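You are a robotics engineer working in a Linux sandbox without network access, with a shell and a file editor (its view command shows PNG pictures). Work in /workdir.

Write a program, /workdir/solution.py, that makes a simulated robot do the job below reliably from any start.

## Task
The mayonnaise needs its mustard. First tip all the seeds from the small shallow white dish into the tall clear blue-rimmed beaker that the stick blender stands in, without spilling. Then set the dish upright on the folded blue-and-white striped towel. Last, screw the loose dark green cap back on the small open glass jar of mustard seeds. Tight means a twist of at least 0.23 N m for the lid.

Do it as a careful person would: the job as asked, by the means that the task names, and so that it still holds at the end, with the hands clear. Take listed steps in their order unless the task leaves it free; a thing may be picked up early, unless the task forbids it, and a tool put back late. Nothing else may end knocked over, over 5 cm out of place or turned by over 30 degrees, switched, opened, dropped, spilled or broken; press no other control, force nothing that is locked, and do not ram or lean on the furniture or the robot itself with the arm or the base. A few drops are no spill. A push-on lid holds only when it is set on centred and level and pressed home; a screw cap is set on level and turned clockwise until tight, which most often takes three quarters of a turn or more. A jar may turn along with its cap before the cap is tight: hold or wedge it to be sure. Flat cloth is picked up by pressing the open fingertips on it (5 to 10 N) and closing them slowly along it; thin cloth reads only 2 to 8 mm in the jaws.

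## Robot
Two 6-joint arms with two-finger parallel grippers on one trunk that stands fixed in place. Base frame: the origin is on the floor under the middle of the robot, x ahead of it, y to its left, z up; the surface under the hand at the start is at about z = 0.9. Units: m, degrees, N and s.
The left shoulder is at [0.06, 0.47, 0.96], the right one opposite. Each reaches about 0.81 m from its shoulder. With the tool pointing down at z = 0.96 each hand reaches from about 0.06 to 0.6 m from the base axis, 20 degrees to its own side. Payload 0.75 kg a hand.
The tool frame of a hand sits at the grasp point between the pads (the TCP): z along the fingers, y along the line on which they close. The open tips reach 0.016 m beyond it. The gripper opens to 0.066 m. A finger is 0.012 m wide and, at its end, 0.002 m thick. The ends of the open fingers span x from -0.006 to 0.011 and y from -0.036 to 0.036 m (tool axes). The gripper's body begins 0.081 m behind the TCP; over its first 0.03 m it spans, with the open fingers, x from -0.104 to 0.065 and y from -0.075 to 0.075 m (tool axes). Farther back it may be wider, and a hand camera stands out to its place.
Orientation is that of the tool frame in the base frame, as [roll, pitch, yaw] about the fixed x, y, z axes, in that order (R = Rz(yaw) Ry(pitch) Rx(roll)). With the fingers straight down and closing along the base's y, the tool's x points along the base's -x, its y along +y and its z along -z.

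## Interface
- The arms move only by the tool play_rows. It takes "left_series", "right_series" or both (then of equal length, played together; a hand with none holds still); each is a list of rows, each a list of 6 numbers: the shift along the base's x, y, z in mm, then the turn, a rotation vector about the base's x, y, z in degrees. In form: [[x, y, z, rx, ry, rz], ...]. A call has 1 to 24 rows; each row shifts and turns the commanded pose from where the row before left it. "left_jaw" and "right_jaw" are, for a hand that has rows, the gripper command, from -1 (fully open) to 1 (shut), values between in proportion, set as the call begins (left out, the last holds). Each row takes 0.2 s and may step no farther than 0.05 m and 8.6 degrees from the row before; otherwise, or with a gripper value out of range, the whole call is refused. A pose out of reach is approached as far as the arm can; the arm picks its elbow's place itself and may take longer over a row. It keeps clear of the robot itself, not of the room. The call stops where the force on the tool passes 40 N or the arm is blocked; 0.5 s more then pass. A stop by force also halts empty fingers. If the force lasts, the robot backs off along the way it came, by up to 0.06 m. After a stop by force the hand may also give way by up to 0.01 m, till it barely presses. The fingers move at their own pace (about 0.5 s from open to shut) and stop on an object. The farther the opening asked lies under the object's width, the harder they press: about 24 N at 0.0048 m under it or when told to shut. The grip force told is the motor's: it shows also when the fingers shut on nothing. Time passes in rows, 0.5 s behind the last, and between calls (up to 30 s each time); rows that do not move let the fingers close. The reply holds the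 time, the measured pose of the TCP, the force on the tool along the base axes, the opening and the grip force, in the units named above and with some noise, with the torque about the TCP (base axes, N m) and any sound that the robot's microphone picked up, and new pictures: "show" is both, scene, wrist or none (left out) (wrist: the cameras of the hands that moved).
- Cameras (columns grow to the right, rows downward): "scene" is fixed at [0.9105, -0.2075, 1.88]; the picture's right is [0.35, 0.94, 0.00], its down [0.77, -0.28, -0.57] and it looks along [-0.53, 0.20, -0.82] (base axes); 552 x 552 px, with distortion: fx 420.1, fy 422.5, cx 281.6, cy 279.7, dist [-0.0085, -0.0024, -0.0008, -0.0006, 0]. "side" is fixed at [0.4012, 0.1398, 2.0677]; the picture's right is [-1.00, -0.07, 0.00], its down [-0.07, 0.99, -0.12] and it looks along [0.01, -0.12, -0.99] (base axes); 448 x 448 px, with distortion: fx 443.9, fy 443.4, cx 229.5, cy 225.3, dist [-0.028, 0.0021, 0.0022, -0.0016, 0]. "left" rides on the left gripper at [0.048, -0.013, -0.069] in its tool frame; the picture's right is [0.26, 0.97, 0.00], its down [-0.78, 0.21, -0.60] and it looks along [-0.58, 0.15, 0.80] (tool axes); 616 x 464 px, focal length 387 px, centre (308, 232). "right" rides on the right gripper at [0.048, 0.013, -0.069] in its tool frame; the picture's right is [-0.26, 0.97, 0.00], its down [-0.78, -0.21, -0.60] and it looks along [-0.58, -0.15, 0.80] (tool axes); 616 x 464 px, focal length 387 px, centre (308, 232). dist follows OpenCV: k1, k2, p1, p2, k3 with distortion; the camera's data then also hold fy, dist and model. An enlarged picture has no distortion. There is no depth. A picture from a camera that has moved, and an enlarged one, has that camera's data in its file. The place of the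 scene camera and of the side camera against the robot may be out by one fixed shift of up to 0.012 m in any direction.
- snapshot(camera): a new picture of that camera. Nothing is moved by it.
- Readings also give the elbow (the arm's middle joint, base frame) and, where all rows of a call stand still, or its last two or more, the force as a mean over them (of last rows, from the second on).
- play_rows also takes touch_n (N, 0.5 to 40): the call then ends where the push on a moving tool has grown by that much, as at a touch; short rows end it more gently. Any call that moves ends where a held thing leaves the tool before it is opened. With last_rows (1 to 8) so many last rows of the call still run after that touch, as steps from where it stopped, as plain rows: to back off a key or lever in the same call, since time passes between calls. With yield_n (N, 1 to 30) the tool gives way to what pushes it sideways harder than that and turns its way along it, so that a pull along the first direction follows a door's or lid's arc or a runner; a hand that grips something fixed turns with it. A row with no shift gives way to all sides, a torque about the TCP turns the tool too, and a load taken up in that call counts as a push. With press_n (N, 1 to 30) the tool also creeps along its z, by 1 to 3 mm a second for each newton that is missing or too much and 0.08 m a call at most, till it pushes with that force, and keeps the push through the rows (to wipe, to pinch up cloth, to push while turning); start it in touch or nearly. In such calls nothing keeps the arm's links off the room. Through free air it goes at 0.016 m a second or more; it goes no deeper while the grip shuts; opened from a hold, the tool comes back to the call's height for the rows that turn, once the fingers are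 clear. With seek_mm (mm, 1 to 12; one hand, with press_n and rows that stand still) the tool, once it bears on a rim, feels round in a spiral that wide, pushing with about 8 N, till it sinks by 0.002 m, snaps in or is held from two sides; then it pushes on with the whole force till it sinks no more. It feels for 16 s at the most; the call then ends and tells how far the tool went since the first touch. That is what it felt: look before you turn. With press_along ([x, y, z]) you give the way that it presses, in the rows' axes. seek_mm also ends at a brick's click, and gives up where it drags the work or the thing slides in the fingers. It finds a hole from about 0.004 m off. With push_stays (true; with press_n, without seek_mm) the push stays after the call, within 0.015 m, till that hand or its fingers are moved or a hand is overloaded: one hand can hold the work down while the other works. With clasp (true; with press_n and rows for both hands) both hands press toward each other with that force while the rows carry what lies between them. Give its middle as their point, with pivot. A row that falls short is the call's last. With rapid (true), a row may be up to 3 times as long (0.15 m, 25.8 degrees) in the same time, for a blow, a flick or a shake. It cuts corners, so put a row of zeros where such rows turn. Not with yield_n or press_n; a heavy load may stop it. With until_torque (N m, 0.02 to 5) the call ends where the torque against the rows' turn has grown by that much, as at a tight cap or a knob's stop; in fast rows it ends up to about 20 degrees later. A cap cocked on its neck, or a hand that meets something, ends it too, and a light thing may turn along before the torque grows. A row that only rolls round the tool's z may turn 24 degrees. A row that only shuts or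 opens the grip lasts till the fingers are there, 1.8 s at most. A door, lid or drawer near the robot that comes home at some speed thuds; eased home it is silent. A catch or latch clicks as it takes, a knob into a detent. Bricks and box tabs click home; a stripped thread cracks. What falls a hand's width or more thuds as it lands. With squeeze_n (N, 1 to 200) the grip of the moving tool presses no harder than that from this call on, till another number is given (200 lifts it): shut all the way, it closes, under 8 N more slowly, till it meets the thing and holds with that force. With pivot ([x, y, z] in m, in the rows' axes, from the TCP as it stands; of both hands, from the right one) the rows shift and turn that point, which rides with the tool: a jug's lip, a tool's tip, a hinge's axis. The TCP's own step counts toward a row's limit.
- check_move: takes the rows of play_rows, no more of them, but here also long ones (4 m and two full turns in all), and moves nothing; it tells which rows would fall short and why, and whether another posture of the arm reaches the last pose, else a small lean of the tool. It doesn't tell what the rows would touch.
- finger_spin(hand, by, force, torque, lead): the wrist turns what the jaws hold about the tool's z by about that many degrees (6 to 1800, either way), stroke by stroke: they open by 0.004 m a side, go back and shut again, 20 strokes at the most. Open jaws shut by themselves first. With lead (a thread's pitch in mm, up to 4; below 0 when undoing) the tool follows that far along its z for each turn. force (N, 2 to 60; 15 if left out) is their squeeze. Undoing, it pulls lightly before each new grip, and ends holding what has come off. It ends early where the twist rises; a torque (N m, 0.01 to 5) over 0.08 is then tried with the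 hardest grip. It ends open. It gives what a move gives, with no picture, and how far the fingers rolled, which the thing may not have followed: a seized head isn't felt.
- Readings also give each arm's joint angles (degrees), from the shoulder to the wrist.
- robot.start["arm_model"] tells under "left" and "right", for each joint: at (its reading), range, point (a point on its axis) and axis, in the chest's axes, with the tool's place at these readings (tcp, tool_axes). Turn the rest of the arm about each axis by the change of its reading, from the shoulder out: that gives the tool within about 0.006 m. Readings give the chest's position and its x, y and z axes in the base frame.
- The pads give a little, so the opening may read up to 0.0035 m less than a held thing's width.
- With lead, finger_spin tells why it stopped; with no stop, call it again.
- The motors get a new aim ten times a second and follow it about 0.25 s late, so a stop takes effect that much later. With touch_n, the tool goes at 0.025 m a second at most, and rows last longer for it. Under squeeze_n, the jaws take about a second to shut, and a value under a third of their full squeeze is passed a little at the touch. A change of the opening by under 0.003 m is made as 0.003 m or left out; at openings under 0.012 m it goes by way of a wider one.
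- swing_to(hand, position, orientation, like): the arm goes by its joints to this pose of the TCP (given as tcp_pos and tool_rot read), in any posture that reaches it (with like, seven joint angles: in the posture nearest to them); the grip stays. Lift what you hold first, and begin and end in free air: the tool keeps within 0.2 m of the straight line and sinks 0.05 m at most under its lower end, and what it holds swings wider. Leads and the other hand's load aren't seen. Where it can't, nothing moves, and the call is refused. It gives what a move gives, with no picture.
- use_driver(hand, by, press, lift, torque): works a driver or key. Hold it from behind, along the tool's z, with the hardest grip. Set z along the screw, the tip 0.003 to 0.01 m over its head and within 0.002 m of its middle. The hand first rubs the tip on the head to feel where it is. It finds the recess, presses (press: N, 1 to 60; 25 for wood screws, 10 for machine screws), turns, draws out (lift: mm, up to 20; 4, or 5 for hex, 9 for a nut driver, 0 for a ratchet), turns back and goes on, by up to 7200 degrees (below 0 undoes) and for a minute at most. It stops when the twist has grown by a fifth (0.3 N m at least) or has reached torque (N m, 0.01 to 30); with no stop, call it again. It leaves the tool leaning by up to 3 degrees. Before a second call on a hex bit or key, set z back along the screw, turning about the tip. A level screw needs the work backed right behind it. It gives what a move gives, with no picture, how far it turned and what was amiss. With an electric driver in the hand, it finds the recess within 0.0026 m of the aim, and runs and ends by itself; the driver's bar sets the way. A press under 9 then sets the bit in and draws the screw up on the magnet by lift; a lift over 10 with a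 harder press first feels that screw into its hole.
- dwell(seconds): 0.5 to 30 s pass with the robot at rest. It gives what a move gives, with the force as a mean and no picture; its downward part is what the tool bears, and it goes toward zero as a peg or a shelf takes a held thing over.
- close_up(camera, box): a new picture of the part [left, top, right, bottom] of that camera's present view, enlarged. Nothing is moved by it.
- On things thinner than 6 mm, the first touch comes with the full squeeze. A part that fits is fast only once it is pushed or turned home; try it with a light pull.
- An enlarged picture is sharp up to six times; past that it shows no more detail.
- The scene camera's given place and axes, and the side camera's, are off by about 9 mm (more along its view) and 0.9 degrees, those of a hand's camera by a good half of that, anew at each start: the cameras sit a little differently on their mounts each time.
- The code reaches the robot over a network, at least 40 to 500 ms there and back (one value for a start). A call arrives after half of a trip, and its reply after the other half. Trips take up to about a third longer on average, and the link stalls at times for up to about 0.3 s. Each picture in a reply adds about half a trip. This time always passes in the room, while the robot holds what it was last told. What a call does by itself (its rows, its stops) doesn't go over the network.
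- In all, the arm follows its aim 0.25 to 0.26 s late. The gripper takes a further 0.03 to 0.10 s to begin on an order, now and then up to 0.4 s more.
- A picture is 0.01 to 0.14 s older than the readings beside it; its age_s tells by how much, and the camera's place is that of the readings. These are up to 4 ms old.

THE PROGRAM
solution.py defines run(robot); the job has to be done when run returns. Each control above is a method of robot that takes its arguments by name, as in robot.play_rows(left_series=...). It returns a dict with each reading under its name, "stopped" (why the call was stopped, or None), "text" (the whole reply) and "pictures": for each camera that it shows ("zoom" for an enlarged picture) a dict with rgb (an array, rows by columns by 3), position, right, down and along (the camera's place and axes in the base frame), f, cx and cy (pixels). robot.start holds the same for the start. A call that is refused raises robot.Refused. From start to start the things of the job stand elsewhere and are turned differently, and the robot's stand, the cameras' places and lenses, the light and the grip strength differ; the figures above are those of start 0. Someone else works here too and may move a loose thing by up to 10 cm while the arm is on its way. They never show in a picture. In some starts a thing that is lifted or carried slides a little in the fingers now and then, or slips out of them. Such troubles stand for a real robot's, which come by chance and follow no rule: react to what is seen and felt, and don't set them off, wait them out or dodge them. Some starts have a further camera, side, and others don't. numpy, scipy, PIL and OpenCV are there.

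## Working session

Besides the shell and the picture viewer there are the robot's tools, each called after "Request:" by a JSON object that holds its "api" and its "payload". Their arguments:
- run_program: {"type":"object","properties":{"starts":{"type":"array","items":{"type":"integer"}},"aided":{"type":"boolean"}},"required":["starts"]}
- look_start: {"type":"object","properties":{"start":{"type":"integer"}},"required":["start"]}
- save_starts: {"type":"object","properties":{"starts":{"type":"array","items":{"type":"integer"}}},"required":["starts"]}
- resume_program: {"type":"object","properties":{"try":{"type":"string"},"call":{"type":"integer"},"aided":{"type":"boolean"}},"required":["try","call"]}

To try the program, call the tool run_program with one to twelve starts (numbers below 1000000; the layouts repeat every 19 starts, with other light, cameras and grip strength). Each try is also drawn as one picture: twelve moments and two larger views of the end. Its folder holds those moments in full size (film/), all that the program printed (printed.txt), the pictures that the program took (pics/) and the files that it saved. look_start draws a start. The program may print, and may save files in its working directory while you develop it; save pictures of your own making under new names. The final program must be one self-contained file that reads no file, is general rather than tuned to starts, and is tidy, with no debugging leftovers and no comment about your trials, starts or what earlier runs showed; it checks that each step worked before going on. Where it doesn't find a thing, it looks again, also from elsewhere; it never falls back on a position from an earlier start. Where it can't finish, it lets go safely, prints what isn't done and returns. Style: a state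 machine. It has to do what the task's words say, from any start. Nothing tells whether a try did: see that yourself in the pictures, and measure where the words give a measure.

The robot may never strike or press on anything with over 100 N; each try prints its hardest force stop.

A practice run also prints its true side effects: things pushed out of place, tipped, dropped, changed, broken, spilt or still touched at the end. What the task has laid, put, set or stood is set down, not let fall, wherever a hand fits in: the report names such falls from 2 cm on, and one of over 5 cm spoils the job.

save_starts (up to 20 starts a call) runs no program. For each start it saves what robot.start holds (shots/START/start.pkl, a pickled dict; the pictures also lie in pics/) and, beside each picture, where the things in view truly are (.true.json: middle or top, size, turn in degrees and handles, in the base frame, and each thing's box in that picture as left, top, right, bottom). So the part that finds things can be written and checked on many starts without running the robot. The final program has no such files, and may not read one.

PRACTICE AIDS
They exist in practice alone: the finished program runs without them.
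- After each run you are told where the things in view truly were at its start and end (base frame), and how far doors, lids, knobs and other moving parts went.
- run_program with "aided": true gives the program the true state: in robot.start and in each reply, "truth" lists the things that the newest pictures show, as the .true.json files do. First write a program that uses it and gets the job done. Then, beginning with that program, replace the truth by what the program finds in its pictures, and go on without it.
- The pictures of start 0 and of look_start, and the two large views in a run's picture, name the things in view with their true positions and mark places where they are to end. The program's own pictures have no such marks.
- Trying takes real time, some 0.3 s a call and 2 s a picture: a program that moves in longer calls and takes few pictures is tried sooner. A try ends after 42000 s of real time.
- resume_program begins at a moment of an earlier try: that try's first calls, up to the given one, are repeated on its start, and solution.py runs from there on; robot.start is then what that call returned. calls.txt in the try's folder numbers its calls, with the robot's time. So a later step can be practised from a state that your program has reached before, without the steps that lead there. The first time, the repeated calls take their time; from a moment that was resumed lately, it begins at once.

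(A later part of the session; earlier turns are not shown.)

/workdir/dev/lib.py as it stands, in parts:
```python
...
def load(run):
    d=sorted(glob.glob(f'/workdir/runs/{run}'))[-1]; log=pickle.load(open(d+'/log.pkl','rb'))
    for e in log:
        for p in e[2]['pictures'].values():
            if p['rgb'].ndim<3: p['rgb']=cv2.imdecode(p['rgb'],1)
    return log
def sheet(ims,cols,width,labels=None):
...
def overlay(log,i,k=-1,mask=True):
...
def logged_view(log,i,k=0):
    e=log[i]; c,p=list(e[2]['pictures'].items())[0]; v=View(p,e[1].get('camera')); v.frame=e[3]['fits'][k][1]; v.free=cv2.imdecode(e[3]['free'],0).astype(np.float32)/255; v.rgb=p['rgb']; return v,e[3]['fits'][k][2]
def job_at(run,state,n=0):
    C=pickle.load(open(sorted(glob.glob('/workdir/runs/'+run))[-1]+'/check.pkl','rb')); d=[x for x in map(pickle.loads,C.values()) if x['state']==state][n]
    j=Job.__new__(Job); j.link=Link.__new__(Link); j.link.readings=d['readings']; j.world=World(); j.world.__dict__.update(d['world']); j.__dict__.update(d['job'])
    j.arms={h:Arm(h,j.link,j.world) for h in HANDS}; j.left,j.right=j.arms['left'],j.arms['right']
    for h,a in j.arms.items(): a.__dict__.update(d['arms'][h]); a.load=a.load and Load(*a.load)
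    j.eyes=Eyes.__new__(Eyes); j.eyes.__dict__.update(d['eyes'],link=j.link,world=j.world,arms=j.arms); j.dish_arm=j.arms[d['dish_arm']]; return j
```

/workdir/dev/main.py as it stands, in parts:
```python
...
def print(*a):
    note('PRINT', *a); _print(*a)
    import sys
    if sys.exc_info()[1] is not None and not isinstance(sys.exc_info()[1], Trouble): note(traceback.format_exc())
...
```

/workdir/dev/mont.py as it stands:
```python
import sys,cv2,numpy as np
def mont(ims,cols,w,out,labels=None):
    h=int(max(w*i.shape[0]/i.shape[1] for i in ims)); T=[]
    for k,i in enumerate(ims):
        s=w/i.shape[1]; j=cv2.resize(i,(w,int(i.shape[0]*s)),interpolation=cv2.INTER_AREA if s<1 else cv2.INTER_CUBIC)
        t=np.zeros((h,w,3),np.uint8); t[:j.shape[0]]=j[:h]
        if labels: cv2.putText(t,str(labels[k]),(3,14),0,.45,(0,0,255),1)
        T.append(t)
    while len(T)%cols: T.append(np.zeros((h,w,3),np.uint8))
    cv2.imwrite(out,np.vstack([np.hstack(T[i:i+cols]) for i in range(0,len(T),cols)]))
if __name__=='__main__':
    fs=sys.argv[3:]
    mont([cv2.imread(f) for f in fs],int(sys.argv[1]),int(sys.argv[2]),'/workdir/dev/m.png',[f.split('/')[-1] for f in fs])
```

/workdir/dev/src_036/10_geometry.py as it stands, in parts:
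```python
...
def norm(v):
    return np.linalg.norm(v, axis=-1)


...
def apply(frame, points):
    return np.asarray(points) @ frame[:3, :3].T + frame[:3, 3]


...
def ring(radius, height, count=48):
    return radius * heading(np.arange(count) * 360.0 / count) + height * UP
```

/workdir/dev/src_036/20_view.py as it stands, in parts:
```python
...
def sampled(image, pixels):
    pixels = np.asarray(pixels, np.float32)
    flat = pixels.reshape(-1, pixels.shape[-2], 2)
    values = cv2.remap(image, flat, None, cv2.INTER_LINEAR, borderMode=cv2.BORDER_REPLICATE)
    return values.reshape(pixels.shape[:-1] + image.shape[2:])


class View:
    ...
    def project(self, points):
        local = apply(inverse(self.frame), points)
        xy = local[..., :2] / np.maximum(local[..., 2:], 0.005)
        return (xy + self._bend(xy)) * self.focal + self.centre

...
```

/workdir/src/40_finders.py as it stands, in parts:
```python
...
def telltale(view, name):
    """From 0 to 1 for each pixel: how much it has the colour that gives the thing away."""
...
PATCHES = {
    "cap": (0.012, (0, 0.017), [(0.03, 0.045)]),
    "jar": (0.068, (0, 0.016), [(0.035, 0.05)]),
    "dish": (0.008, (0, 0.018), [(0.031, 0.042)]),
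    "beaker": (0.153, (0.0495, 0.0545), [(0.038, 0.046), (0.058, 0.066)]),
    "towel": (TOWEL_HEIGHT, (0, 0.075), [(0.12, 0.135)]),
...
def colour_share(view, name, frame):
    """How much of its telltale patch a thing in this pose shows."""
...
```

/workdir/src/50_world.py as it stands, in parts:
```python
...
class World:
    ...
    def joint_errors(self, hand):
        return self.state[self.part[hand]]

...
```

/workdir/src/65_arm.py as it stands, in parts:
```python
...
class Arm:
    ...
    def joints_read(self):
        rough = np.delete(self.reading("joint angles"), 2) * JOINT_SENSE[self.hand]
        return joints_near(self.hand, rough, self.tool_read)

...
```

Request:
{"api": "run_program", "payload": {"starts": [78,81,82,83,84,85,86,87]}}

```text
start 78: the program ran to its end; ended at 852 s after 464 calls; force stops 0; side effects: none; picture: runs/037_start78/film.png
truly, at the start (base frame, m): dish of mustard seeds middle [0.464, 0.113, 0.915], turned -144.0 degrees; blending beaker middle [0.643, 0.278, 0.977], turned -90.0 degrees; folded tea towel middle [0.41, -0.136, 0.908], turned -145.0 degrees; mustard seed jar middle [0.338, 0.052, 0.95], turned 164.0 degrees; lid middle [0.42, 0.25, 0.909], turned -90.0 degrees; top drawer middle [0.479, 0.365, 0.78], slid to 0.0 (shut 0.0, open 0.475); blender turbo key middle [0.695, 0.296, 1.203], slid to -0.0 (shut 0.0, open 0.002); blender shaft middle [0.67, 0.287, 1.0], turned -70.0 degrees; blender on key middle [0.701, 0.298, 1.227], slid to -0.0 (shut 0.0, open 0.002); pestle middle [0.63, -0.62, 0.919], turned -10.0 degrees; stick blender middle [0.719, 0.304, 1.171], turned -70.0 degrees
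truly, at the end (base frame, m): dish of mustard seeds middle [0.401, -0.12, 0.932], turned -149.0 degrees; blending beaker middle [0.643, 0.278, 0.977], turned -90.0 degrees; folded tea towel middle [0.41, -0.136, 0.908], turned -145.0 degrees; mustard seed jar middle [0.347, 0.08, 0.95], turned 165.0 degrees; lid middle [0.347, 0.08, 0.995], turned 93.0 degrees; blender turbo key middle [0.695, 0.296, 1.203], slid to -0.0 (shut 0.0, open 0.002); top drawer middle [0.479, 0.365, 0.78], slid to 0.0 (shut 0.0, open 0.475); pestle middle [0.63, -0.62, 0.919], turned -10.0 degrees; blender on key middle [0.701, 0.298, 1.227], slid to -0.0 (shut 0.0, open 0.002); blender shaft middle [0.67, 0.287, 1.0], turned -70.0 degrees; stick blender middle [0.719, 0.304, 1.171], turned -70.0 degrees
truly, parts that move: top drawer slides from 0 (shut) to 475 (open) mm: 0 at the start, 0 to 0 on the way, 0 at the end; blender turbo key slides from 0 (shut) to 2 (open) mm: -0 at the start, -0 to -0 on the way, -0 at the end; blender on key slides from 0 (shut) to 2 (open) mm: -0 at the start, -0 to -0 on the way, -0 at the end; speed dial turns from 0 (shut) to 160 (open) degrees: 0 at the start, 0 to 0 on the way, 0 at the end; socket switch turns from -9 (shut) to 9 (open) degrees: 9 at the start, 9 to 9 on the way, 9 at the end; second drawer slides from 0 (shut) to 475 (open) mm: 0 at the start, 0 to 0 on the way, 0 at the end; double base unit drawer slides from 0 (shut) to 475 (open) mm: 0 at the start, 0 to 0 on the way, 0 at the end; third drawer slides from 0 (shut) to 475 (open) mm: 0 at the start, 0 to 0 on the way, 0 at the end
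HOLD_JAR: the jar isn't where the right hand was to take it
HOLD_JAR: the jar isn't where the right hand was to take it
HOLD_JAR: the jar isn't where the right hand was to take it
HOLD_JAR: the jar isn't where the right hand was to take it
HOLD_JAR: the jar isn't where the right hand was to take it
HOLD_JAR: the jar isn't where the right hand was to take it
HOLD_JAR: the jar isn't where the right hand was to take it
HOLD_JAR: the jar isn't where the right hand was to take it
HOLD_JAR: the jar isn't where the right hand was to take it
HOLD_JAR: the jar isn't where the right hand was to take it
The cap is tightened with 0.40 N m; it has turned by 281 degrees and sunk by 2.7 mm.
Done: tipping all the seeds into the beaker.
Done: setting the dish on the towel.
Done: screwing the cap tight.

start 81: the program ran to its end; ended at 512 s after 301 calls; force stops 0; side effects: none; picture: runs/037_start81/film.png
truly, at the start (base frame, m): dish of mustard seeds middle [0.5, 0.12, 0.915], turned -90.0 degrees; blending beaker middle [0.643, 0.278, 0.977], turned -90.0 degrees; folded tea towel middle [0.419, -0.163, 0.908], turned -63.0 degrees; mustard seed jar middle [0.412, 0.105, 0.95], turned 64.0 degrees; lid middle [0.42, 0.25, 0.909], turned -90.0 degrees; top drawer middle [0.479, 0.365, 0.78], slid to 0.0 (shut 0.0, open 0.475); blender turbo key middle [0.695, 0.296, 1.203], slid to -0.0 (shut 0.0, open 0.002); blender shaft middle [0.67, 0.287, 1.0], turned -70.0 degrees; pestle middle [0.63, -0.62, 0.919], turned -10.0 degrees; blender on key middle [0.701, 0.298, 1.227], slid to -0.0 (shut 0.0, open 0.002); stick blender middle [0.719, 0.304, 1.171], turned -70.0 degrees
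truly, at the end (base frame, m): dish of mustard seeds middle [0.42, -0.165, 0.932], turned -92.0 degrees; blending beaker middle [0.643, 0.278, 0.977], turned -90.0 degrees; folded tea towel middle [0.419, -0.163, 0.908], turned -63.0 degrees; mustard seed jar middle [0.416, 0.133, 0.95], turned 67.0 degrees; lid middle [0.416, 0.133, 0.995], turned 77.0 degrees; blender turbo key middle [0.696, 0.296, 1.203], slid to -0.0 (shut 0.0, open 0.002); top drawer middle [0.479, 0.365, 0.78], slid to 0.0 (shut 0.0, open 0.475); blender on key middle [0.701, 0.298, 1.227], slid to -0.0 (shut 0.0, open 0.002); blender shaft middle [0.67, 0.287, 1.0], turned -70.0 degrees; stick blender middle [0.719, 0.304, 1.171], turned -70.0 degrees; pestle middle [0.63, -0.62, 0.919], turned -10.0 degrees
truly, parts that move: top drawer slides from 0 (shut) to 475 (open) mm: 0 at the start, 0 to 0 on the way, 0 at the end; blender turbo key slides from 0 (shut) to 2 (open) mm: -0 at the start, -0 to -0 on the way, -0 at the end; blender on key slides from 0 (shut) to 2 (open) mm: -0 at the start, -0 to -0 on the way, -0 at the end; speed dial turns from 0 (shut) to 160 (open) degrees: 0 at the start, 0 to 0 on the way, 0 at the end; socket switch turns from -9 (shut) to 9 (open) degrees: 9 at the start, 9 to 9 on the way, 9 at the end; second drawer slides from 0 (shut) to 475 (open) mm: 0 at the start, 0 to 0 on the way, 0 at the end; double base unit drawer slides from 0 (shut) to 475 (open) mm: 0 at the start, 0 to 0 on the way, 0 at the end; third drawer slides from 0 (shut) to 475 (open) mm: 0 at the start, 0 to 0 on the way, 0 at the end
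PINCH_DISH: the left arm didn't get there: stopped in row 6 (left hand): the held thing left the tool; the commanded pose is now the measured one
The cap is tightened with 0.37 N m; it has turned by 278 degrees and sunk by 2.7 mm.
Done: tipping all the seeds into the beaker.
Done: setting the dish on the towel.
Done: screwing the cap tight.

start 82: the program ran to its end; ended at 343 s after 210 calls; force stops 0; side effects: none; picture: runs/037_start82/film.png
truly, at the start (base frame, m): dish of mustard seeds middle [0.449, 0.107, 0.915], turned 160.0 degrees; blending beaker middle [0.643, 0.278, 0.977], turned -90.0 degrees; folded tea towel middle [0.393, -0.179, 0.908], turned -15.0 degrees; mustard seed jar middle [0.337, 0.205, 0.95], turned 151.0 degrees; lid middle [0.42, 0.25, 0.909], turned -90.0 degrees; top drawer middle [0.479, 0.365, 0.78], slid to 0.0 (shut 0.0, open 0.475); blender turbo key middle [0.695, 0.296, 1.203], slid to -0.0 (shut 0.0, open 0.002); blender shaft middle [0.67, 0.287, 1.0], turned -70.0 degrees; blender on key middle [0.701, 0.298, 1.227], slid to -0.0 (shut 0.0, open 0.002); stick blender middle [0.719, 0.304, 1.171], turned -70.0 degrees; pestle middle [0.63, -0.62, 0.919], turned -10.0 degrees
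truly, at the end (base frame, m): dish of mustard seeds middle [0.382, -0.152, 0.932], turned -177.0 degrees; blending beaker middle [0.643, 0.278, 0.977], turned -90.0 degrees; folded tea towel middle [0.393, -0.179, 0.908], turned -15.0 degrees; mustard seed jar middle [0.334, 0.206, 0.95], turned 145.0 degrees; lid middle [0.334, 0.206, 0.995], turned 85.0 degrees; blender turbo key middle [0.695, 0.296, 1.203], slid to -0.0 (shut 0.0, open 0.002); blender on key middle [0.701, 0.298, 1.227], slid to -0.0 (shut 0.0, open 0.002); blender shaft middle [0.67, 0.287, 1.0], turned -70.0 degrees; stick blender middle [0.719, 0.304, 1.171], turned -70.0 degrees; top drawer middle [0.479, 0.365, 0.78], slid to 0.0 (shut 0.0, open 0.475); pestle middle [0.63, -0.62, 0.919], turned -10.0 degrees
truly, parts that move: top drawer slides from 0 (shut) to 475 (open) mm: 0 at the start, 0 to 0 on the way, 0 at the end; blender turbo key slides from 0 (shut) to 2 (open) mm: -0 at the start, -0 to -0 on the way, -0 at the end; blender on key slides from 0 (shut) to 2 (open) mm: -0 at the start, -0 to -0 on the way, -0 at the end; speed dial turns from 0 (shut) to 160 (open) degrees: 0 at the start, 0 to 0 on the way, 0 at the end; socket switch turns from -9 (shut) to 9 (open) degrees: 9 at the start, 9 to 9 on the way, 9 at the end; double base unit drawer slides from 0 (shut) to 475 (open) mm: 0 at the start, 0 to 0 on the way, 0 at the end
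The cap is tightened with 0.36 N m; it has turned by 266 degrees and sunk by 2.9 mm.
Done: tipping all the seeds into the beaker.
Done: setting the dish on the towel.
Done: screwing the cap tight.

start 83: the program ran to its end; ended at 376 s after 233 calls; force stops 0; side effects: none; picture: runs/037_start83/film.png
truly, at the start (base frame, m): dish of mustard seeds middle [0.441, 0.069, 0.915], turned -88.0 degrees; blending beaker middle [0.643, 0.228, 0.977], turned -90.0 degrees; folded tea towel middle [0.417, -0.156, 0.908], turned -96.0 degrees; mustard seed jar middle [0.281, 0.176, 0.95], turned 67.0 degrees; lid middle [0.42, 0.2, 0.909], turned -90.0 degrees
truly, at the end (base frame, m): dish of mustard seeds middle [0.416, -0.163, 0.932], turned -172.0 degrees; blending beaker middle [0.643, 0.228, 0.977], turned -90.0 degrees; folded tea towel middle [0.417, -0.156, 0.908], turned -96.0 degrees; mustard seed jar middle [0.279, 0.177, 0.95], turned 60.0 degrees; lid middle [0.279, 0.177, 0.995], turned 77.0 degrees
truly, parts that move: top drawer slides from 0 (shut) to 475 (open) mm: 0 at the start, 0 to 0 on the way, 0 at the end; blender turbo key slides from 0 (shut) to 2 (open) mm: -0 at the start, -0 to -0 on the way, -0 at the end; blender on key slides from 0 (shut) to 2 (open) mm: -0 at the start, -0 to -0 on the way, -0 at the end; speed dial turns from 0 (shut) to 160 (open) degrees: 0 at the start, 0 to 0 on the way, 0 at the end; socket switch turns from -9 (shut) to 9 (open) degrees: 9 at the start, 9 to 9 on the way, 9 at the end; double base unit drawer slides from 0 (shut) to 475 (open) mm: 0 at the start, 0 to 0 on the way, 0 at the end; second drawer slides from 0 (shut) to 475 (open) mm: 0 at the start,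 0 to 0 on the way, 0 at the end
The cap is tightened with 0.40 N m; it has turned by 268 degrees and sunk by 3.0 mm.
Done: tipping all the seeds into the beaker.
Done: setting the dish on the towel.
Done: screwing the cap tight.

start 84: the program ran to its end; ended at 311 s after 198 calls; force stops 0; side effects: none; picture: runs/037_start84/film.png
truly, at the start (base frame, m): dish of mustard seeds middle [0.493, 0.084, 0.915], turned 0.0 degrees; blending beaker middle [0.643, 0.228, 0.977], turned -90.0 degrees; folded tea towel middle [0.375, -0.107, 0.908], turned 155.0 degrees; mustard seed jar middle [0.337, 0.128, 0.95], turned 21.0 degrees; lid middle [0.42, 0.2, 0.909], turned -90.0 degrees
truly, at the end (base frame, m): dish of mustard seeds middle [0.374, -0.106, 0.932], turned 4.0 degrees; blending beaker middle [0.643, 0.228, 0.977], turned -90.0 degrees; folded tea towel middle [0.375, -0.107, 0.908], turned 155.0 degrees; mustard seed jar middle [0.335, 0.13, 0.95], turned 21.0 degrees; lid middle [0.335, 0.13, 0.995], turned 119.0 degrees
truly, parts that move: blender turbo key slides from 0 (shut) to 2 (open) mm: -0 at the start, -0 to -0 on the way, -0 at the end; blender on key slides from 0 (shut) to 2 (open) mm: -0 at the start, -0 to -0 on the way, -0 at the end; speed dial turns from 0 (shut) to 160 (open) degrees: 0 at the start, 0 to 0 on the way, 0 at the end; socket switch turns from -9 (shut) to 9 (open) degrees: 9 at the start, 9 to 9 on the way, 9 at the end; top drawer slides from 0 (shut) to 475 (open) mm: 0 at the start, 0 to 0 on the way, 0 at the end
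The cap is tightened with 0.38 N m; it has turned by 261 degrees and sunk by 2.7 mm.
Done: tipping all the seeds into the beaker.
Done: setting the dish on the towel.
Done: screwing the cap tight.

start 85: the program ran to its end; ended at 382 s after 208 calls; force stops 0; side effects: none; picture: runs/037_start85/film.png
truly, at the start (base frame, m): dish of mustard seeds middle [0.458, 0.095, 0.915], turned 97.0 degrees; blending beaker middle [0.643, 0.278, 0.977], turned -90.0 degrees; folded tea towel middle [0.387, -0.124, 0.908], turned 40.0 degrees; mustard seed jar middle [0.313, 0.206, 0.95], turned 139.0 degrees; lid middle [0.42, 0.25, 0.909], turned -90.0 degrees; top drawer middle [0.479, 0.365, 0.78], slid to 0.0 (shut 0.0, open 0.475); blender turbo key middle [0.695, 0.296, 1.203], slid to -0.0 (shut 0.0, open 0.002); blender shaft middle [0.67, 0.287, 1.0], turned -70.0 degrees; pestle middle [0.63, -0.62, 0.919], turned -10.0 degrees; blender on key middle [0.701, 0.298, 1.227], slid to -0.0 (shut 0.0, open 0.002); stick blender middle [0.719, 0.304, 1.171], turned -70.0 degrees
truly, at the end (base frame, m): dish of mustard seeds middle [0.388, -0.121, 0.932], turned 120.0 degrees; blending beaker middle [0.643, 0.278, 0.977], turned -90.0 degrees; folded tea towel middle [0.387, -0.124, 0.908], turned 40.0 degrees; mustard seed jar middle [0.31, 0.208, 0.95], turned 141.0 degrees; lid middle [0.31, 0.208, 0.995], turned 95.0 degrees; blender turbo key middle [0.695, 0.296, 1.203], slid to -0.0 (shut 0.0, open 0.002); top drawer middle [0.479, 0.365, 0.78], slid to 0.0 (shut 0.0, open 0.475); blender on key middle [0.701, 0.298, 1.227], slid to -0.0 (shut 0.0, open 0.002); blender shaft middle [0.67, 0.287, 1.0], turned -70.0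 degrees; stick blender middle [0.719, 0.304, 1.171], turned -70.0 degrees
truly, parts that move: top drawer slides from 0 (shut) to 475 (open) mm: 0 at the start, 0 to 0 on the way, 0 at the end; blender turbo key slides from 0 (shut) to 2 (open) mm: -0 at the start, -0 to -0 on the way, -0 at the end; blender on key slides from 0 (shut) to 2 (open) mm: -0 at the start, -0 to -0 on the way, -0 at the end; speed dial turns from 0 (shut) to 160 (open) degrees: 0 at the start, 0 to 0 on the way, 0 at the end; socket switch turns from -9 (shut) to 9 (open) degrees: 9 at the start, 9 to 9 on the way, 9 at the end; second drawer slides from 0 (shut) to 475 (open) mm: 0 at the start, 0 to 0 on the way, 0 at the end; double base unit drawer slides from 0 (shut) to 475 (open) mm: 0 at the start, 0 to 0 on the way, 0 at the end; third drawer slides from 0 (shut) to 475 (open) mm: 0 at the start, 0 to 0 on the way, 0 at the end
The cap is tightened with 0.37 N m; it has turned by 278 degrees and sunk by 3.0 mm.
Done: tipping all the seeds into the beaker.
Done: setting the dish on the towel.
Done: screwing the cap tight.

start 86: the program ran to its end; ended at 465 s after 259 calls; force stops 0; side effects: none; picture: runs/037_start86/film.png
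truly, at the start (base frame, m): dish of mustard seeds middle [0.469, 0.093, 0.915], turned -117.0 degrees; blending beaker middle [0.643, 0.228, 0.977], turned -90.0 degrees; folded tea towel middle [0.48, -0.111, 0.908], turned -177.0 degrees; mustard seed jar middle [0.367, 0.085, 0.95], turned 86.0 degrees; lid middle [0.42, 0.2, 0.909], turned -90.0 degrees; double base unit drawer middle [0.478, -0.337, 0.778], slid to 0.0 (shut 0.0, open 0.475); top drawer middle [0.479, 0.315, 0.78], slid to 0.0 (shut 0.0, open 0.475)
truly, at the end (base frame, m): dish of mustard seeds middle [0.464, -0.094, 0.932], turned -91.0 degrees; blending beaker middle [0.643, 0.228, 0.977], turned -90.0 degrees; folded tea towel middle [0.482, -0.113, 0.908], turned -178.0 degrees; mustard seed jar middle [0.377, 0.098, 0.95], turned 80.0 degrees; lid middle [0.377, 0.098, 0.995], turned 102.0 degrees; double base unit drawer middle [0.478, -0.337, 0.778], slid to 0.0 (shut 0.0, open 0.475)
truly, parts that move: double base unit drawer slides from 0 (shut) to 475 (open) mm: 0 at the start, 0 to 0 on the way, 0 at the end; top drawer slides from 0 (shut) to 475 (open) mm: 0 at the start, 0 to 0 on the way, 0 at the end; blender turbo key slides from 0 (shut) to 2 (open) mm: -0 at the start, -0 to -0 on the way, -0 at the end; blender on key slides from 0 (shut) to 2 (open) mm: -0 at the start, -0 to -0 on the way, -0 at the end; speed dial turns from 0 (shut) to 160 (open) degrees: 0 at the start, 0 to 0 on the way, 0 at the end; socket switch turns from -9 (shut) to 9 (open) degrees: 9 at the start, 9 to 9 on the way, 9 at the end; second drawer slides from 0 (shut) to 475 (open) mm: 0 at the start, 0 to 0 on the way, 0 at the end; third drawer slides from 0 (shut) to 475 (open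) mm: 0 at the start, 0 to 0 on the way, 0 at the end
PINCH_DISH: the left arm didn't get there: stopped in row 7 (left hand): the held thing left the tool; the commanded pose is now the measured one
The cap is tightened with 0.37 N m; it has turned by 277 degrees and sunk by 1.9 mm.
Done: tipping all the seeds into the beaker.
Done: setting the dish on the towel.
Done: screwing the cap tight.

start 87: the program ran to its end; ended at 441 s after 254 calls; force stops 0; side effects: none; picture: runs/037_start87/film.png
truly, at the start (base frame, m): dish of mustard seeds middle [0.48, 0.1, 0.915], turned 5.0 degrees; blending beaker middle [0.643, 0.278, 0.977], turned -90.0 degrees; folded tea towel middle [0.466, -0.151, 0.908], turned 6.0 degrees; mustard seed jar middle [0.342, 0.075, 0.95], turned -120.0 degrees; lid middle [0.42, 0.25, 0.909], turned -90.0 degrees; top drawer middle [0.479, 0.365, 0.78], slid to 0.0 (shut 0.0, open 0.475); blender turbo key middle [0.695, 0.296, 1.203], slid to -0.0 (shut 0.0, open 0.002); blender shaft middle [0.67, 0.287, 1.0], turned -70.0 degrees; pestle middle [0.63, -0.62, 0.919], turned -10.0 degrees; blender on key middle [0.701, 0.298, 1.227], slid to -0.0 (shut 0.0, open 0.002); stick blender middle [0.719, 0.304, 1.171], turned -70.0 degrees
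truly, at the end (base frame, m): dish of mustard seeds middle [0.46, -0.146, 0.932], turned -30.0 degrees; blending beaker middle [0.643, 0.278, 0.977], turned -90.0 degrees; folded tea towel middle [0.466, -0.151, 0.908], turned 6.0 degrees; mustard seed jar middle [0.342, 0.075, 0.95], turned -124.0 degrees; lid middle [0.342, 0.075, 0.995], turned 88.0 degrees; blender turbo key middle [0.695, 0.296, 1.203], slid to -0.0 (shut 0.0, open 0.002); blender on key middle [0.701, 0.298, 1.227], slid to -0.0 (shut 0.0, open 0.002); top drawer middle [0.479, 0.365, 0.78], slid to 0.0 (shut 0.0, open 0.475); blender shaft middle [0.67, 0.287, 1.0], turned -70.0 degrees; stick blender middle [0.719, 0.304, 1.171], turned -70.0 degrees
truly, parts that move: top drawer slides from 0 (shut) to 475 (open) mm: 0 at the start, 0 to 0 on the way, 0 at the end; blender turbo key slides from 0 (shut) to 2 (open) mm: -0 at the start, -0 to -0 on the way, -0 at the end; blender on key slides from 0 (shut) to 2 (open) mm: -0 at the start, -0 to -0 on the way, -0 at the end; speed dial turns from 0 (shut) to 160 (open) degrees: 0 at the start, 0 to 0 on the way, 0 at the end; socket switch turns from -9 (shut) to 9 (open) degrees: 9 at the start, 9 to 9 on the way, 9 at the end; second drawer slides from 0 (shut) to 475 (open) mm: 0 at the start, 0 to 0 on the way, 0 at the end; double base unit drawer slides from 0 (shut) to 475 (open) mm: 0 at the start, 0 to 0 on the way, 0 at the end
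The cap is tightened with 0.38 N m; it has turned by 283 degrees and sunk by 3.0 mm.
Done: tipping all the seeds into the beaker.
Done: setting the dish on the towel.
Done: screwing the cap tight.
```

```bash
cd /workdir && awk '/===== HOLD_JAR/{f=1} f' runs/037_start78/notes.txt | cut -c1-170 | head -48; echo ...; grep -n "===== HOLD_JAR" runs/037_start78/notes.txt | tail -1; tac runs/037_start78/notes.txt | awk '/===== SIGHT_NECK/{f=1} f{print} f&&/===== HOLD_JAR/{exit}' | tac | cut -c1-170 | head -20
```

```text
[81] ===== HOLD_JAR t 126.700
[83] see jar right m0.83 s1.00 c0.50 [0.339 0.05  0.901] chi 3
[88]   no jar right m0.56 s0.33 c0.00 [0.337 0.049 0.907] 
[90] see jar scene m0.93 s1.00 c0.85 [0.339 0.05  0.901] chi 2
[90] line up jar
[94] see jar scene m0.94 s1.00 c0.86 [0.34  0.05  0.901] chi 2
[94] see jar right m0.66 s0.54 c0.00 [0.339 0.047 0.902] chi 43
[98]   no jar right m0.54 s0.62 c0.00 [0.345 0.035 0.919] 
[98]   no jar right m0.82 s0.37 c1.00 [0.298 0.064 0.904] 
[98]   no jar right m0.14 s0.47 c1.00 [0.317 0.112 0.915] 
[98]   no jar right m-0.77 s0.48 c1.00 [0.324 0.189 0.911] 
[98] PRINT HOLD_JAR: the jar isn't where the right hand was to take it
[98] ===== RECOVER t 154.800
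[105] ===== HOLD_JAR t 171.900
[107] see jar right m0.81 s1.00 c0.90 [0.339 0.047 0.902] chi 8
[112]   no jar right m0.63 s0.28 c0.00 [0.346 0.037 0.907] 
[114] see jar scene m0.93 s1.00 c0.85 [0.339 0.047 0.902] chi 2
[114] line up jar
[116]   no jar right m0.51 s0.50 c0.00 [0.346 0.036 0.903] 
[116]   no jar right m0.79 s0.39 c1.00 [0.3   0.076 0.909] 
[116]   no jar right m0.46 s0.44 c1.00 [0.31  0.094 0.915] 
[116]   no jar right m-0.73 s0.52 c1.00 [0.327 0.185 0.921] 
[116] PRINT HOLD_JAR: the jar isn't where the right hand was to take it
[116] ===== RECOVER t 192.700
[123] ===== HOLD_JAR t 210.100
[125] see jar right m0.80 s1.00 c0.82 [0.339 0.048 0.902] chi 3
[129]   no jar right m0.65 s0.26 c0.00 [0.343 0.037 0.911] 
[131] see jar scene m0.94 s1.00 c0.84 [0.339 0.048 0.902] chi 1
[131] line up jar
[134]   no jar right m0.52 s0.63 c0.00 [0.348 0.036 0.922] 
[134]   no jar right m0.93 s0.41 c1.00 [0.3   0.065 0.913] 
[134]   no jar right m0.47 s0.45 c1.00 [0.311 0.094 0.918] 
[134]   no jar right m-0.56 s0.56 c1.00 [0.352 0.18  0.923] 
[134] PRINT HOLD_JAR: the jar isn't where the right hand was to take it
[134] ===== RECOVER t 230.600
[141] ===== HOLD_JAR t 248.000
[143] see jar right m0.81 s1.00 c0.81 [0.339 0.048 0.903] chi 1
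[147]   no jar right m0.73 s0.15 c0.00 [0.35  0.047 0.891] 
[149] see jar scene m0.93 s1.00 c0.85 [0.339 0.048 0.903] chi 1
[149] line up jar
[151]   no jar right m0.54 s0.52 c0.00 [0.326 0.019 0.907] 
[151]   no jar right m0.78 s0.43 c1.00 [0.302 0.075 0.909] 
[151]   no jar right m0.61 s0.49 c1.00 [0.313 0.094 0.919] 
[151]   no jar right m-0.60 s0.48 c1.00 [0.321 0.138 0.91 ] 
[151] PRINT HOLD_JAR: the jar isn't where the right hand was to take it
[151] ===== RECOVER t 266.500
[158] ===== HOLD_JAR t 283.600
[160] see jar right m0.81 s1.00 c0.81 [0.34  0.048 0.903] chi 0
...
162:[278] ===== HOLD_JAR t 521.500
[278] ===== HOLD_JAR t 521.500
[280] see jar right m0.80 s1.00 c0.79 [0.341 0.049 0.903] chi 0
[285]   no jar right m0.67 s0.16 c0.00 [0.358 0.049 0.89 ] 
[287] see jar scene m0.92 s1.00 c0.85 [0.341 0.049 0.903] chi 1
[287] line up jar
[289]   no jar right m0.53 s0.60 c0.00 [0.346 0.028 0.917] 
[291] see jar scene m0.94 s1.00 c0.84 [0.341 0.049 0.903] chi 0
[291] see jar right m0.86 s0.48 c0.51 [0.34  0.048 0.902] chi 44
[293] see jar right m0.81 s0.47 c1.00 [0.34  0.048 0.902] chi 8
[293] line up jar
[295] see jar right m0.82 s0.49 c1.00 [0.34  0.048 0.902] chi 17
[301] jar in hand m0.92 [-0.2 -0.9 -1.3] z 0.9025 tool 0.9676  
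[305] jar in hand m0.91 [-0.1 -0.9 -1.3] z 0.9117 tool 0.9769 {'lifted': True} 
[307] jar in hand m0.86 [ 7.6 -0.7 -0.6] z 0.9117 tool 0.9846 {'lifted': True} 
[316] jar in hand m0.90 [-1.3  0.8  0.8] z 0.9033 tool 0.9667  
[317] ===== SIGHT_NECK t 588.800
```

```bash
cd /workdir && python - <<'EOF'
exec(open('dev/lib.py').read())
log=load('037_start78')
idx=[83,88,92,98,116,134,289,293,295]
sheet([overlay(log,i,0) for i in idx],3,520,idx)
for st,n in (('HOLD_JAR',0),('RECOVER',0),('RECOVER',1),('RECOVER',5),('SIGHT_NECK',0)):
    j=job_at('037_start78',st,n); w=j.world; print(st,n,w.joint_errors('right'),np.sqrt(np.diag(w.doubt))[w.part['right']], j.right.joints_read.round(0))
j=job_at('036_start78','SIGHT_NECK',0); w=j.world; print('036',w.joint_errors('right'), j.right.joints_read.round(0))
for i in (82,87,91,288,292): 
    r=log[i][2]; print(i,log[i][0],r.get('right_joint angles'))
EOF
awk '/===== HOLD_JAR/{f=1} /SIGHT_NECK/{exit} f' runs/036_start78/notes.txt | cut -c1-170 | head -20
```

```text
HOLD_JAR 0 [0. 0. 0. 0. 0. 0.] [0.6781 0.3158 0.3661 1.8348 1.0444 3.2   ] [  0. -19.  91.  -0. 109.   0.]
RECOVER 0 [ 1.1499  0.3235 -0.1922 -3.7821  1.8133  4.6492] [0.2132 0.2754 0.3676 0.3834 0.5643 0.9312] [ 61.  13. 127.   3. -44.  -5.]
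RECOVER 1 [ 1.0582  0.1875 -0.3806 -3.462   1.1388  5.5716] [0.2221 0.3105 0.3899 0.5022 0.6388 0.9326] [ 61.  13. 127.   4. -43.  -5.]
RECOVER 5 [ 0.5531 -0.0241 -0.3864 -3.0002 -0.97    4.603 ] [0.2574 0.3735 0.4264 0.6616 0.6154 0.9696] [ 61.  14. 127.   3. -41.  -5.]
SIGHT_NECK 0 [-1.1935 -0.109   0.0431  1.4263  1.6183 -2.4091] [0.1893 0.3446 0.4844 0.3568 0.5335 0.4626] [ 64.  28. 104.   1. -36.   1.]
036 [-1.1194  0.2093 -0.0662  1.2058  1.552  -2.9749] [ 65.  25. 109.   2. -38.   0.]
82 play_rows [59.6, 16.8, 0.0, 71.5, 13.5, 66.7, 60.6]
87 play_rows [61.5, 9.8, 0.0, 126.4, 0.7, -43.3, -2.1]
91 play_rows [61.7, 13.9, 0.0, 126.2, 1.4, -43.7, -2.8]
288 play_rows [61.4, 13.6, 0.0, 126.1, 1.8, -42.2, -3.9]
292 play_rows [62.7, 13.6, 0.0, 126.3, -0.4, -43.8, 0.3]
[135] ===== HOLD_JAR t 229.700
[137] see jar right m0.78 s1.00 c0.49 [0.34  0.05  0.901] chi 3
[141]   no jar right m0.57 s0.29 c0.00 [0.335 0.044 0.907] 
[143] see jar scene m0.94 s1.00 c0.85 [0.34  0.05  0.901] chi 2
[143] line up jar
[145]   no jar right m0.57 s0.48 c0.00 [0.346 0.028 0.896] 
[145] see jar right m0.86 s0.48 c0.61 [0.339 0.05  0.901] chi 12
[148] see jar right m0.82 s0.49 c1.00 [0.339 0.05  0.902] chi 3
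[148] line up jar
[151] see jar right m0.88 s0.52 c1.00 [0.339 0.05  0.902] chi 4
[157] jar in hand m0.93 [ 1.8  0.6 -1.3] z 0.9005 tool 0.9676  
[161] jar in hand m0.95 [ 1.8  0.6 -1.4] z 0.9112 tool 0.9783 {'lifted': True} 
[163] jar in hand m0.93 [ 5.2  0.6 -0.7] z 0.9131 tool 0.9836 {'lifted': True} 
[172] jar in hand m0.91 [1.3 0.1 0.1] z 0.9008 tool 0.9662  
```

View /workdir/dev/m.png

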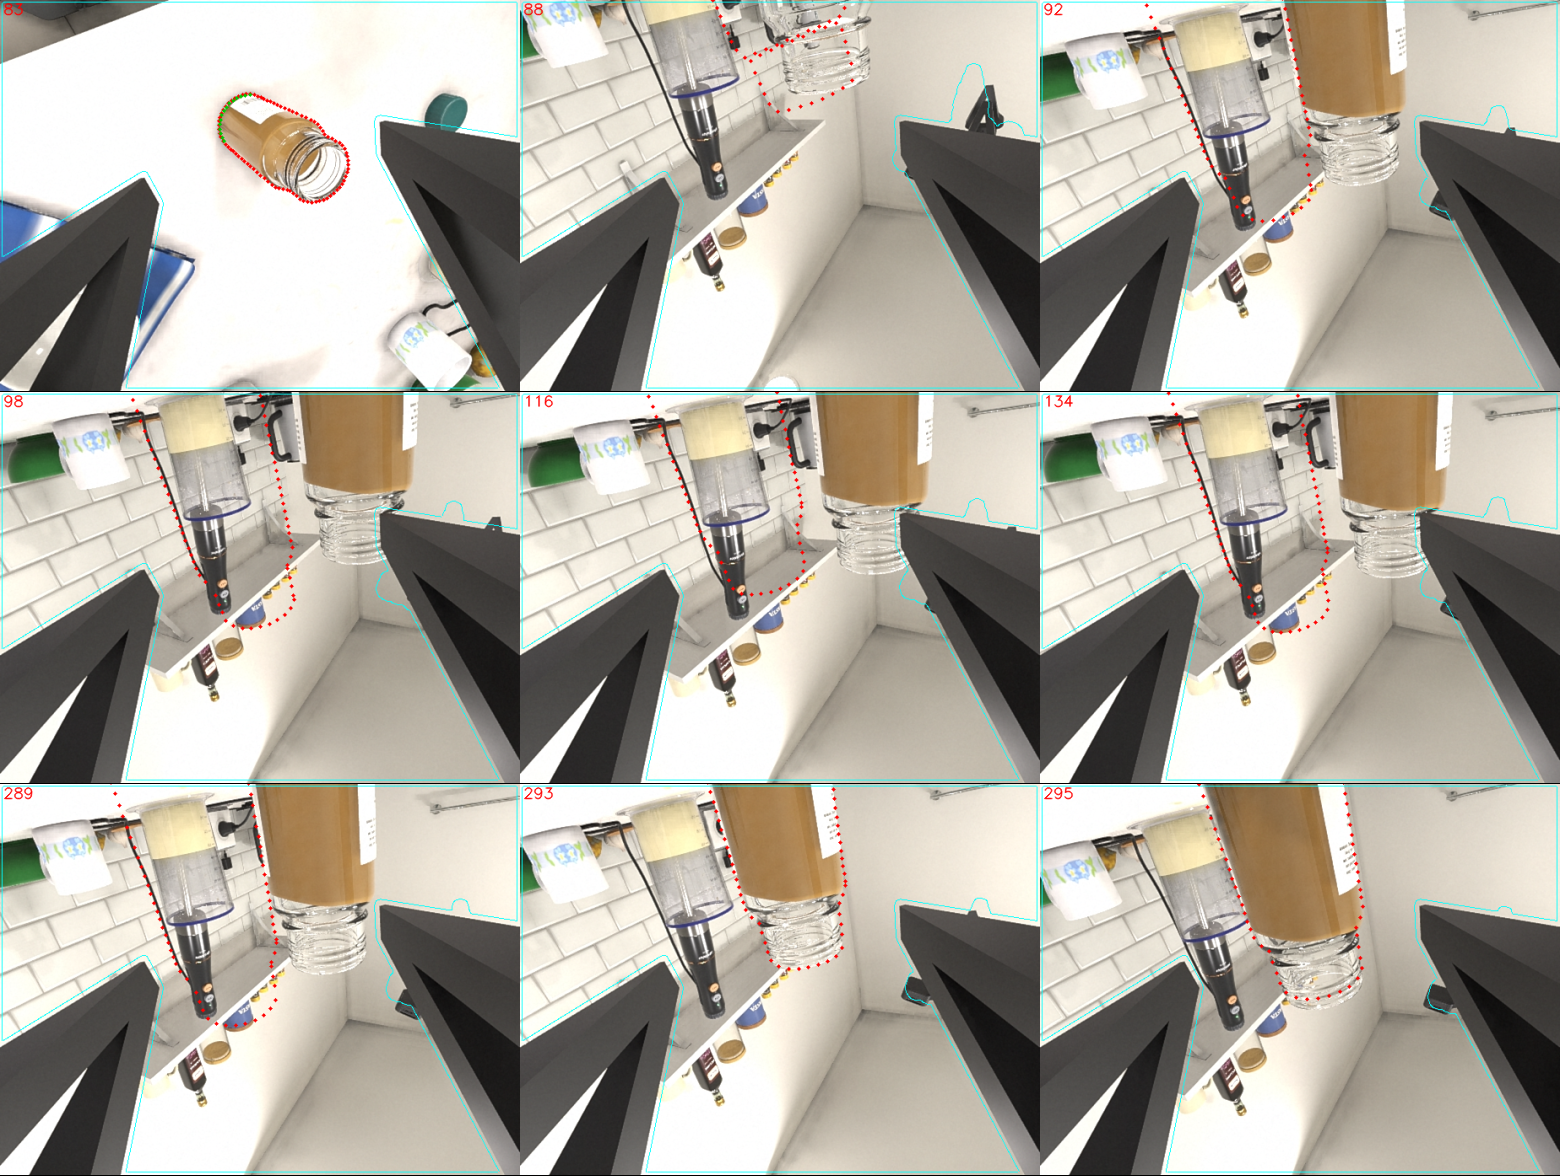

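```bash
cd /workdir && grep -h "see jar" runs/02[19]_*/notes.txt runs/03[367]_*/notes.txt | awk '{c=substr($7,2)+0; m=substr($5,2)+0; if (c<0.3) print $4,$5,$6,$7,$(NF-1),$NF}' | sort | head -40; echo; for n in dish cap beaker; do echo $n; grep -h "see $n" runs/02[19]_*/notes.txt runs/03[367]_*/notes.txt | awk '{c=substr($7,2)+0; n++; if (c<0.1) k[$4]++} END{for (i in k) print i,k[i],n}'; done; echo; grep "see " runs/02[19]_*/notes.txt runs/03[367]_*/notes.txt | awk '{for(i=1;i<=NF;i++) if($i=="chi" && $(i+1)>22) print}' | cut -c6-130 | head -30; grep -n "def colour_share" -A14 src/40_finders.py
```

```text
right m0.64 s0.31 c0.00 chi 2
right m0.66 s0.54 c0.00 chi 43
right m0.69 s0.31 c0.10 chi 11
right m0.71 s0.48 c0.10 chi 3
right m0.72 s0.38 c0.00 chi 5
right m0.72 s0.56 c0.26 chi 17
right m0.75 s0.30 c0.00 chi 5
right m0.79 s1.00 c0.29 chi 15
right m0.83 s0.43 c0.10 chi 4
right m0.83 s0.48 c0.28 chi 8

dish
side 1 459
left 33 459
scene 50 459
right 102 459
cap
beaker

021_start39/notes.txt:[137] see jar scene m0.90 s0.68 c0.77 [0.285 0.045 0.899] chi 28
021_start42/notes.txt:[134] see jar side m0.84 s0.65 c0.61 [0.407 0.129 0.901] chi 40
021_start43/notes.txt:[102] see jar right m0.66 s0.39 c0.55 [0.412 0.1   0.902] chi 35
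029_start49/notes.txt:[10] see jar scene m0.87 s1.00 c0.63 [0.327 0.083 0.899] chi 39
029_start51/notes.txt:[115] see jar right m0.64 s0.35 c0.81 [ 0.359 -0.004  0.9  ] chi 32
033_start62/notes.txt:[209] see jar scene m0.71 s1.00 c0.77 [0.43  0.143 0.901] chi 23
033_start62/notes.txt:[225] see jar scene m0.67 s1.00 c0.78 [0.43  0.143 0.901] chi 32
033_start62/notes.txt:[230] see jar scene m0.67 s1.00 c0.78 [0.43  0.143 0.901] chi 34
033_start62/notes.txt:[235] see jar scene m0.70 s1.00 c0.78 [0.43  0.143 0.901] chi 33
033_start62/notes.txt:[775] see jar scene m0.70 s1.00 c0.77 [0.429 0.143 0.9  ] chi 42
036_start70/notes.txt:[152] see jar right m0.70 s0.36 c1.00 [ 0.362 -0.004  0.9  ] chi 33
036_start77/notes.txt:[111] see jar right m0.79 s0.31 c1.00 [0.291 0.013 0.899] chi 42
036_start79/notes.txt:[156] see jar scene m0.89 s0.82 c0.80 [0.337 0.103 0.9  ] chi 42
036_start80/notes.txt:[11] see jar scene m0.88 s1.00 c0.68 [0.487 0.16  0.899] chi 25
037_start78/notes.txt:[94] see jar right m0.66 s0.54 c0.00 [0.339 0.047 0.902] chi 43
037_start78/notes.txt:[179] see jar right m0.84 s1.00 c0.68 [0.34  0.049 0.903] chi 25
037_start78/notes.txt:[291] see jar right m0.86 s0.48 c0.51 [0.34  0.048 0.902] chi 44
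037_start81/notes.txt:[28] see jar left m0.66 s1.00 c0.74 [0.408 0.106 0.9  ] chi 25
037_start84/notes.txt:[103] see jar scene m0.89 s0.68 c0.83 [0.336 0.13  0.901] chi 24
98:def colour_share(view, name, frame):
99-    """How much of its telltale patch a thing in this pose shows."""
100-    height, (inner, outer), _ = PATCHES[name]
101-    patch = np.vstack([ring(r, height) for r in np.linspace(inner, outer, 6)[1:-1]])
102-    pixels = view.project(apply(frame, patch))
103-    free = sampled(view.free, pixels)
104-    return np.sum(sampled(telltale(view, name), pixels) * free) / max(free.sum(), 1)
105-
106-
107-def towel_fit(view, guess):
108-    """The square that covers most blue stripes and least bare counter; hidden parts count for nothing."""
109-    span = np.arange(-0.24, 0.24, PLAN_STEP)
110-    plan = np.stack(np.meshgrid(span, span), -1) + guess[:2]
111-    z = guess[2] + TOWEL_HEIGHT / 2
112-    blue = on_plan(view, telltale(view, "towel"), z, plan)
```

```bash
cd /workdir && grep -n "^PATCHES" -B2 -A3 src/40_finders.py; grep -n "def telltale" -A16 src/40_finders.py; cat > dev/t46.py <<'EOF'
exec(open('dev/lib.py').read())
import os
R=[]
for d in sorted(glob.glob('runs/02[19]_*')+glob.glob('runs/03[367]_*')):
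    run=os.path.basename(d); log=load(run)
    C={i:pickle.loads(x)['state'] for i,x in pickle.load(open(d+'/check.pkl','rb')).items()}
    for i,e in enumerate(log):
        if e[1].get('camera')!='right': continue
        if C[max(k for k in C if k<i)]!='HOLD_JAR': continue
        for k,f in enumerate(e[3].get('fits',[])):
            if f[0]!='jar' or len(f[3])>1 or f[5]<0.55 or f[6]<0.3: continue
            v,g=logged_view(log,i,k)
            height,(inner,outer),_=PATCHES['jar']
            patch=np.vstack([ring(r,height) for r in np.linspace(inner,outer,6)[1:-1]]); px=v.project(apply(f[4],patch)); fr=sampled(v.free,px)
            p2=np.vstack([ring(0.012,h) for h in np.linspace(0.01,0.065,8)]); px2=v.project(apply(f[4],p2)); fr2=sampled(v.free,px2)
            c2=np.sum(sampled(telltale(v,'jar'),px2)*fr2)/max(fr2.sum(),1)
            R.append((run,i,k,f[5],f[6],norm(f[4][:3,3]-g[:3,3]),colour_share(v,'jar',f[4]),fr.mean(),c2,fr2.mean(),overlay(log,i,k,False) if c2<0.3 or f[5]<0.71 else None))
pickle.dump(R,open('dev/jarcol.pkl','wb'))
print(len(R))
S=[r for r in R if r[-1] is not None and r[3]>0.6 and r[5]<0.033 and r[2]==0]
for r in S: print(*r[:3],*['%.2f'%x for x in r[3:-1]])
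sheet([r[-1] for r in S][:30],6,260,[f'{r[0][-2:]} {r[1]} m{r[3]:.2f} c{r[8]:.2f}' for r in S])
EOF
python dev/t46.py | head -50
```

```text
31-
32-# The telltale patch of each thing: (its height, radii that it fills, radii that it leaves bare).
33:PATCHES = {
34-    "cap": (0.012, (0, 0.017), [(0.03, 0.045)]),
35-    "jar": (0.068, (0, 0.016), [(0.035, 0.05)]),
36-    "dish": (0.008, (0, 0.018), [(0.031, 0.042)]),
17:def telltale(view, name):
18-    """From 0 to 1 for each pixel: how much it has the colour that gives the thing away."""
19-    level = view.grey + 0.3
20-    if name == "cap":
21-        return ramp(view.teal / level, 0.04, 0.12)
22-    if name == "jar":
23-        return ramp(view.amber / level, 0.12, 0.25)
24-    if name == "dish":
25-        tinted = np.maximum(np.maximum(view.teal, view.blue), 0.5 * view.amber) / level
26-        return ramp(blurred(view.grey, 0.8), 0.68, 0.52) * ramp(blurred(tinted, 1.5), 0.15, 0.09)
27-    if name == "beaker":
28-        return ramp(view.blue / level, 0.015, 0.1)
29-    return ramp(view.blue / level, 0.08, 0.18)
30-
31-
32-# The telltale patch of each thing: (its height, radii that it fills, radii that it leaves bare).
33-PATCHES = {
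215
021_start39 121 0 0.78 0.31 0.01 1.00 0.24 0.00 0.00
021_start43 102 0 0.66 0.39 0.01 0.89 1.00 1.00 0.16
021_start43 105 0 0.81 0.56 0.00 0.93 1.00 0.16 0.78
021_start44 120 0 0.70 0.52 0.01 0.99 1.00 1.00 0.69
021_start45 105 0 0.74 0.33 0.02 0.17 0.28 0.00 0.00
021_start45 109 0 0.86 0.51 0.00 0.93 1.00 0.19 0.67
021_start46 92 0 0.86 0.52 0.01 1.00 1.00 0.23 0.69
029_start49 106 0 0.68 1.00 0.01 0.68 1.00 0.67 1.00
029_start49 116 0 0.71 0.48 0.01 0.95 1.00 0.08 0.61
029_start49 118 0 0.78 0.53 0.01 0.97 1.00 0.10 0.72
029_start49 120 0 0.83 0.56 0.00 0.96 1.00 0.09 0.80
029_start50 87 0 0.64 0.31 0.01 0.00 1.00 1.00 0.18
029_start50 90 0 0.70 0.48 0.00 0.97 1.00 0.22 0.57
029_start50 93 0 0.83 0.50 0.01 0.75 1.00 0.06 0.67
029_start50 132 0 0.69 0.31 0.01 0.94 0.15 0.00 0.00
029_start50 134 0 0.78 0.48 0.01 1.00 1.00 0.25 0.60
029_start50 137 0 0.84 0.53 0.01 1.00 1.00 0.15 0.75
029_start51 115 0 0.64 0.35 0.01 1.00 1.00 1.00 0.07
029_start51 121 0 0.68 0.50 0.01 1.00 1.00 0.23 0.68
033_start62 119 0 0.86 0.46 0.01 0.91 1.00 0.23 0.55
033_start62 121 0 0.90 0.48 0.00 0.94 1.00 0.20 0.62
033_start64 95 0 0.85 0.41 0.01 0.93 1.00 0.29 0.43
033_start64 97 0 0.86 0.47 0.00 0.93 1.00 0.22 0.57
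033_start64 100 0 0.85 0.49 0.00 0.98 1.00 0.15 0.65
033_start65 122 0 0.75 0.30 0.01 0.00 0.00 0.00 0.00
033_start65 124 0 0.78 0.49 0.01 1.00 1.00 0.22 0.60
033_start65 126 0 0.82 0.53 0.01 1.00 1.00 0.15 0.74
033_start67 84 0 0.70 1.00 0.01 0.74 1.00 0.72 1.00
033_start67 89 0 0.66 0.31 0.01 1.00 0.23 0.00 0.00
033_start68 162 0 0.72 0.38 0.01 0.98 1.00 0.02 0.38
033_start68 164 0 0.83 0.41 0.01 1.00 1.00 0.21 0.47
033_start68 166 0 0.90 0.46 0.01 1.00 1.00 0.18 0.61
036_start69 114 0 0.75 0.48 0.01 0.96 1.00 0.21 0.60
036_start69 116 0 0.93 0.52 0.00 0.97 1.00 0.14 0.71
036_start70 152 0 0.70 0.36 0.01 1.00 1.00 1.00 0.13
036_start70 154 0 0.78 0.52 0.01 1.00 1.00 0.18 0.70
036_start70 156 0 0.84 0.56 0.01 0.92 1.00 0.15 0.82
036_start71 112 0 0.68 1.00 0.01 0.67 1.00 0.71 1.00
036_start77 111 0 0.79 0.31 0.00 1.00 0.21 0.00 0.00
037_start78 92 0 0.66 0.54 0.02 0.00 1.00 0.00 0.75
037_start78 188 0 0.63 0.47 0.03 0.00 1.00 0.00 0.62
037_start78 269 0 0.70 0.46 0.03 1.00 1.00 1.00 0.57
037_start81 142 0 0.76 0.47 0.00 0.92 1.00 0.21 0.58
037_start81 148 0 0.83 0.48 0.01 0.70 1.00 0.07 0.62
037_start82 88 0 0.71 0.40 0.02 1.00 1.00 1.00 0.43
037_start83 115 0 0.85 0.46 0.00 0.92 1.00 0.23 0.55
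037_start83 117 0 0.89 0.53 0.00 0.95 1.00 0.13 0.71
037_start84 79 0 0.67 1.00 0.01 0.63 1.00 0.59 1.00
037_start84 88 0 0.73 0.46 0.01 0.96 1.00 0.14 0.53
```

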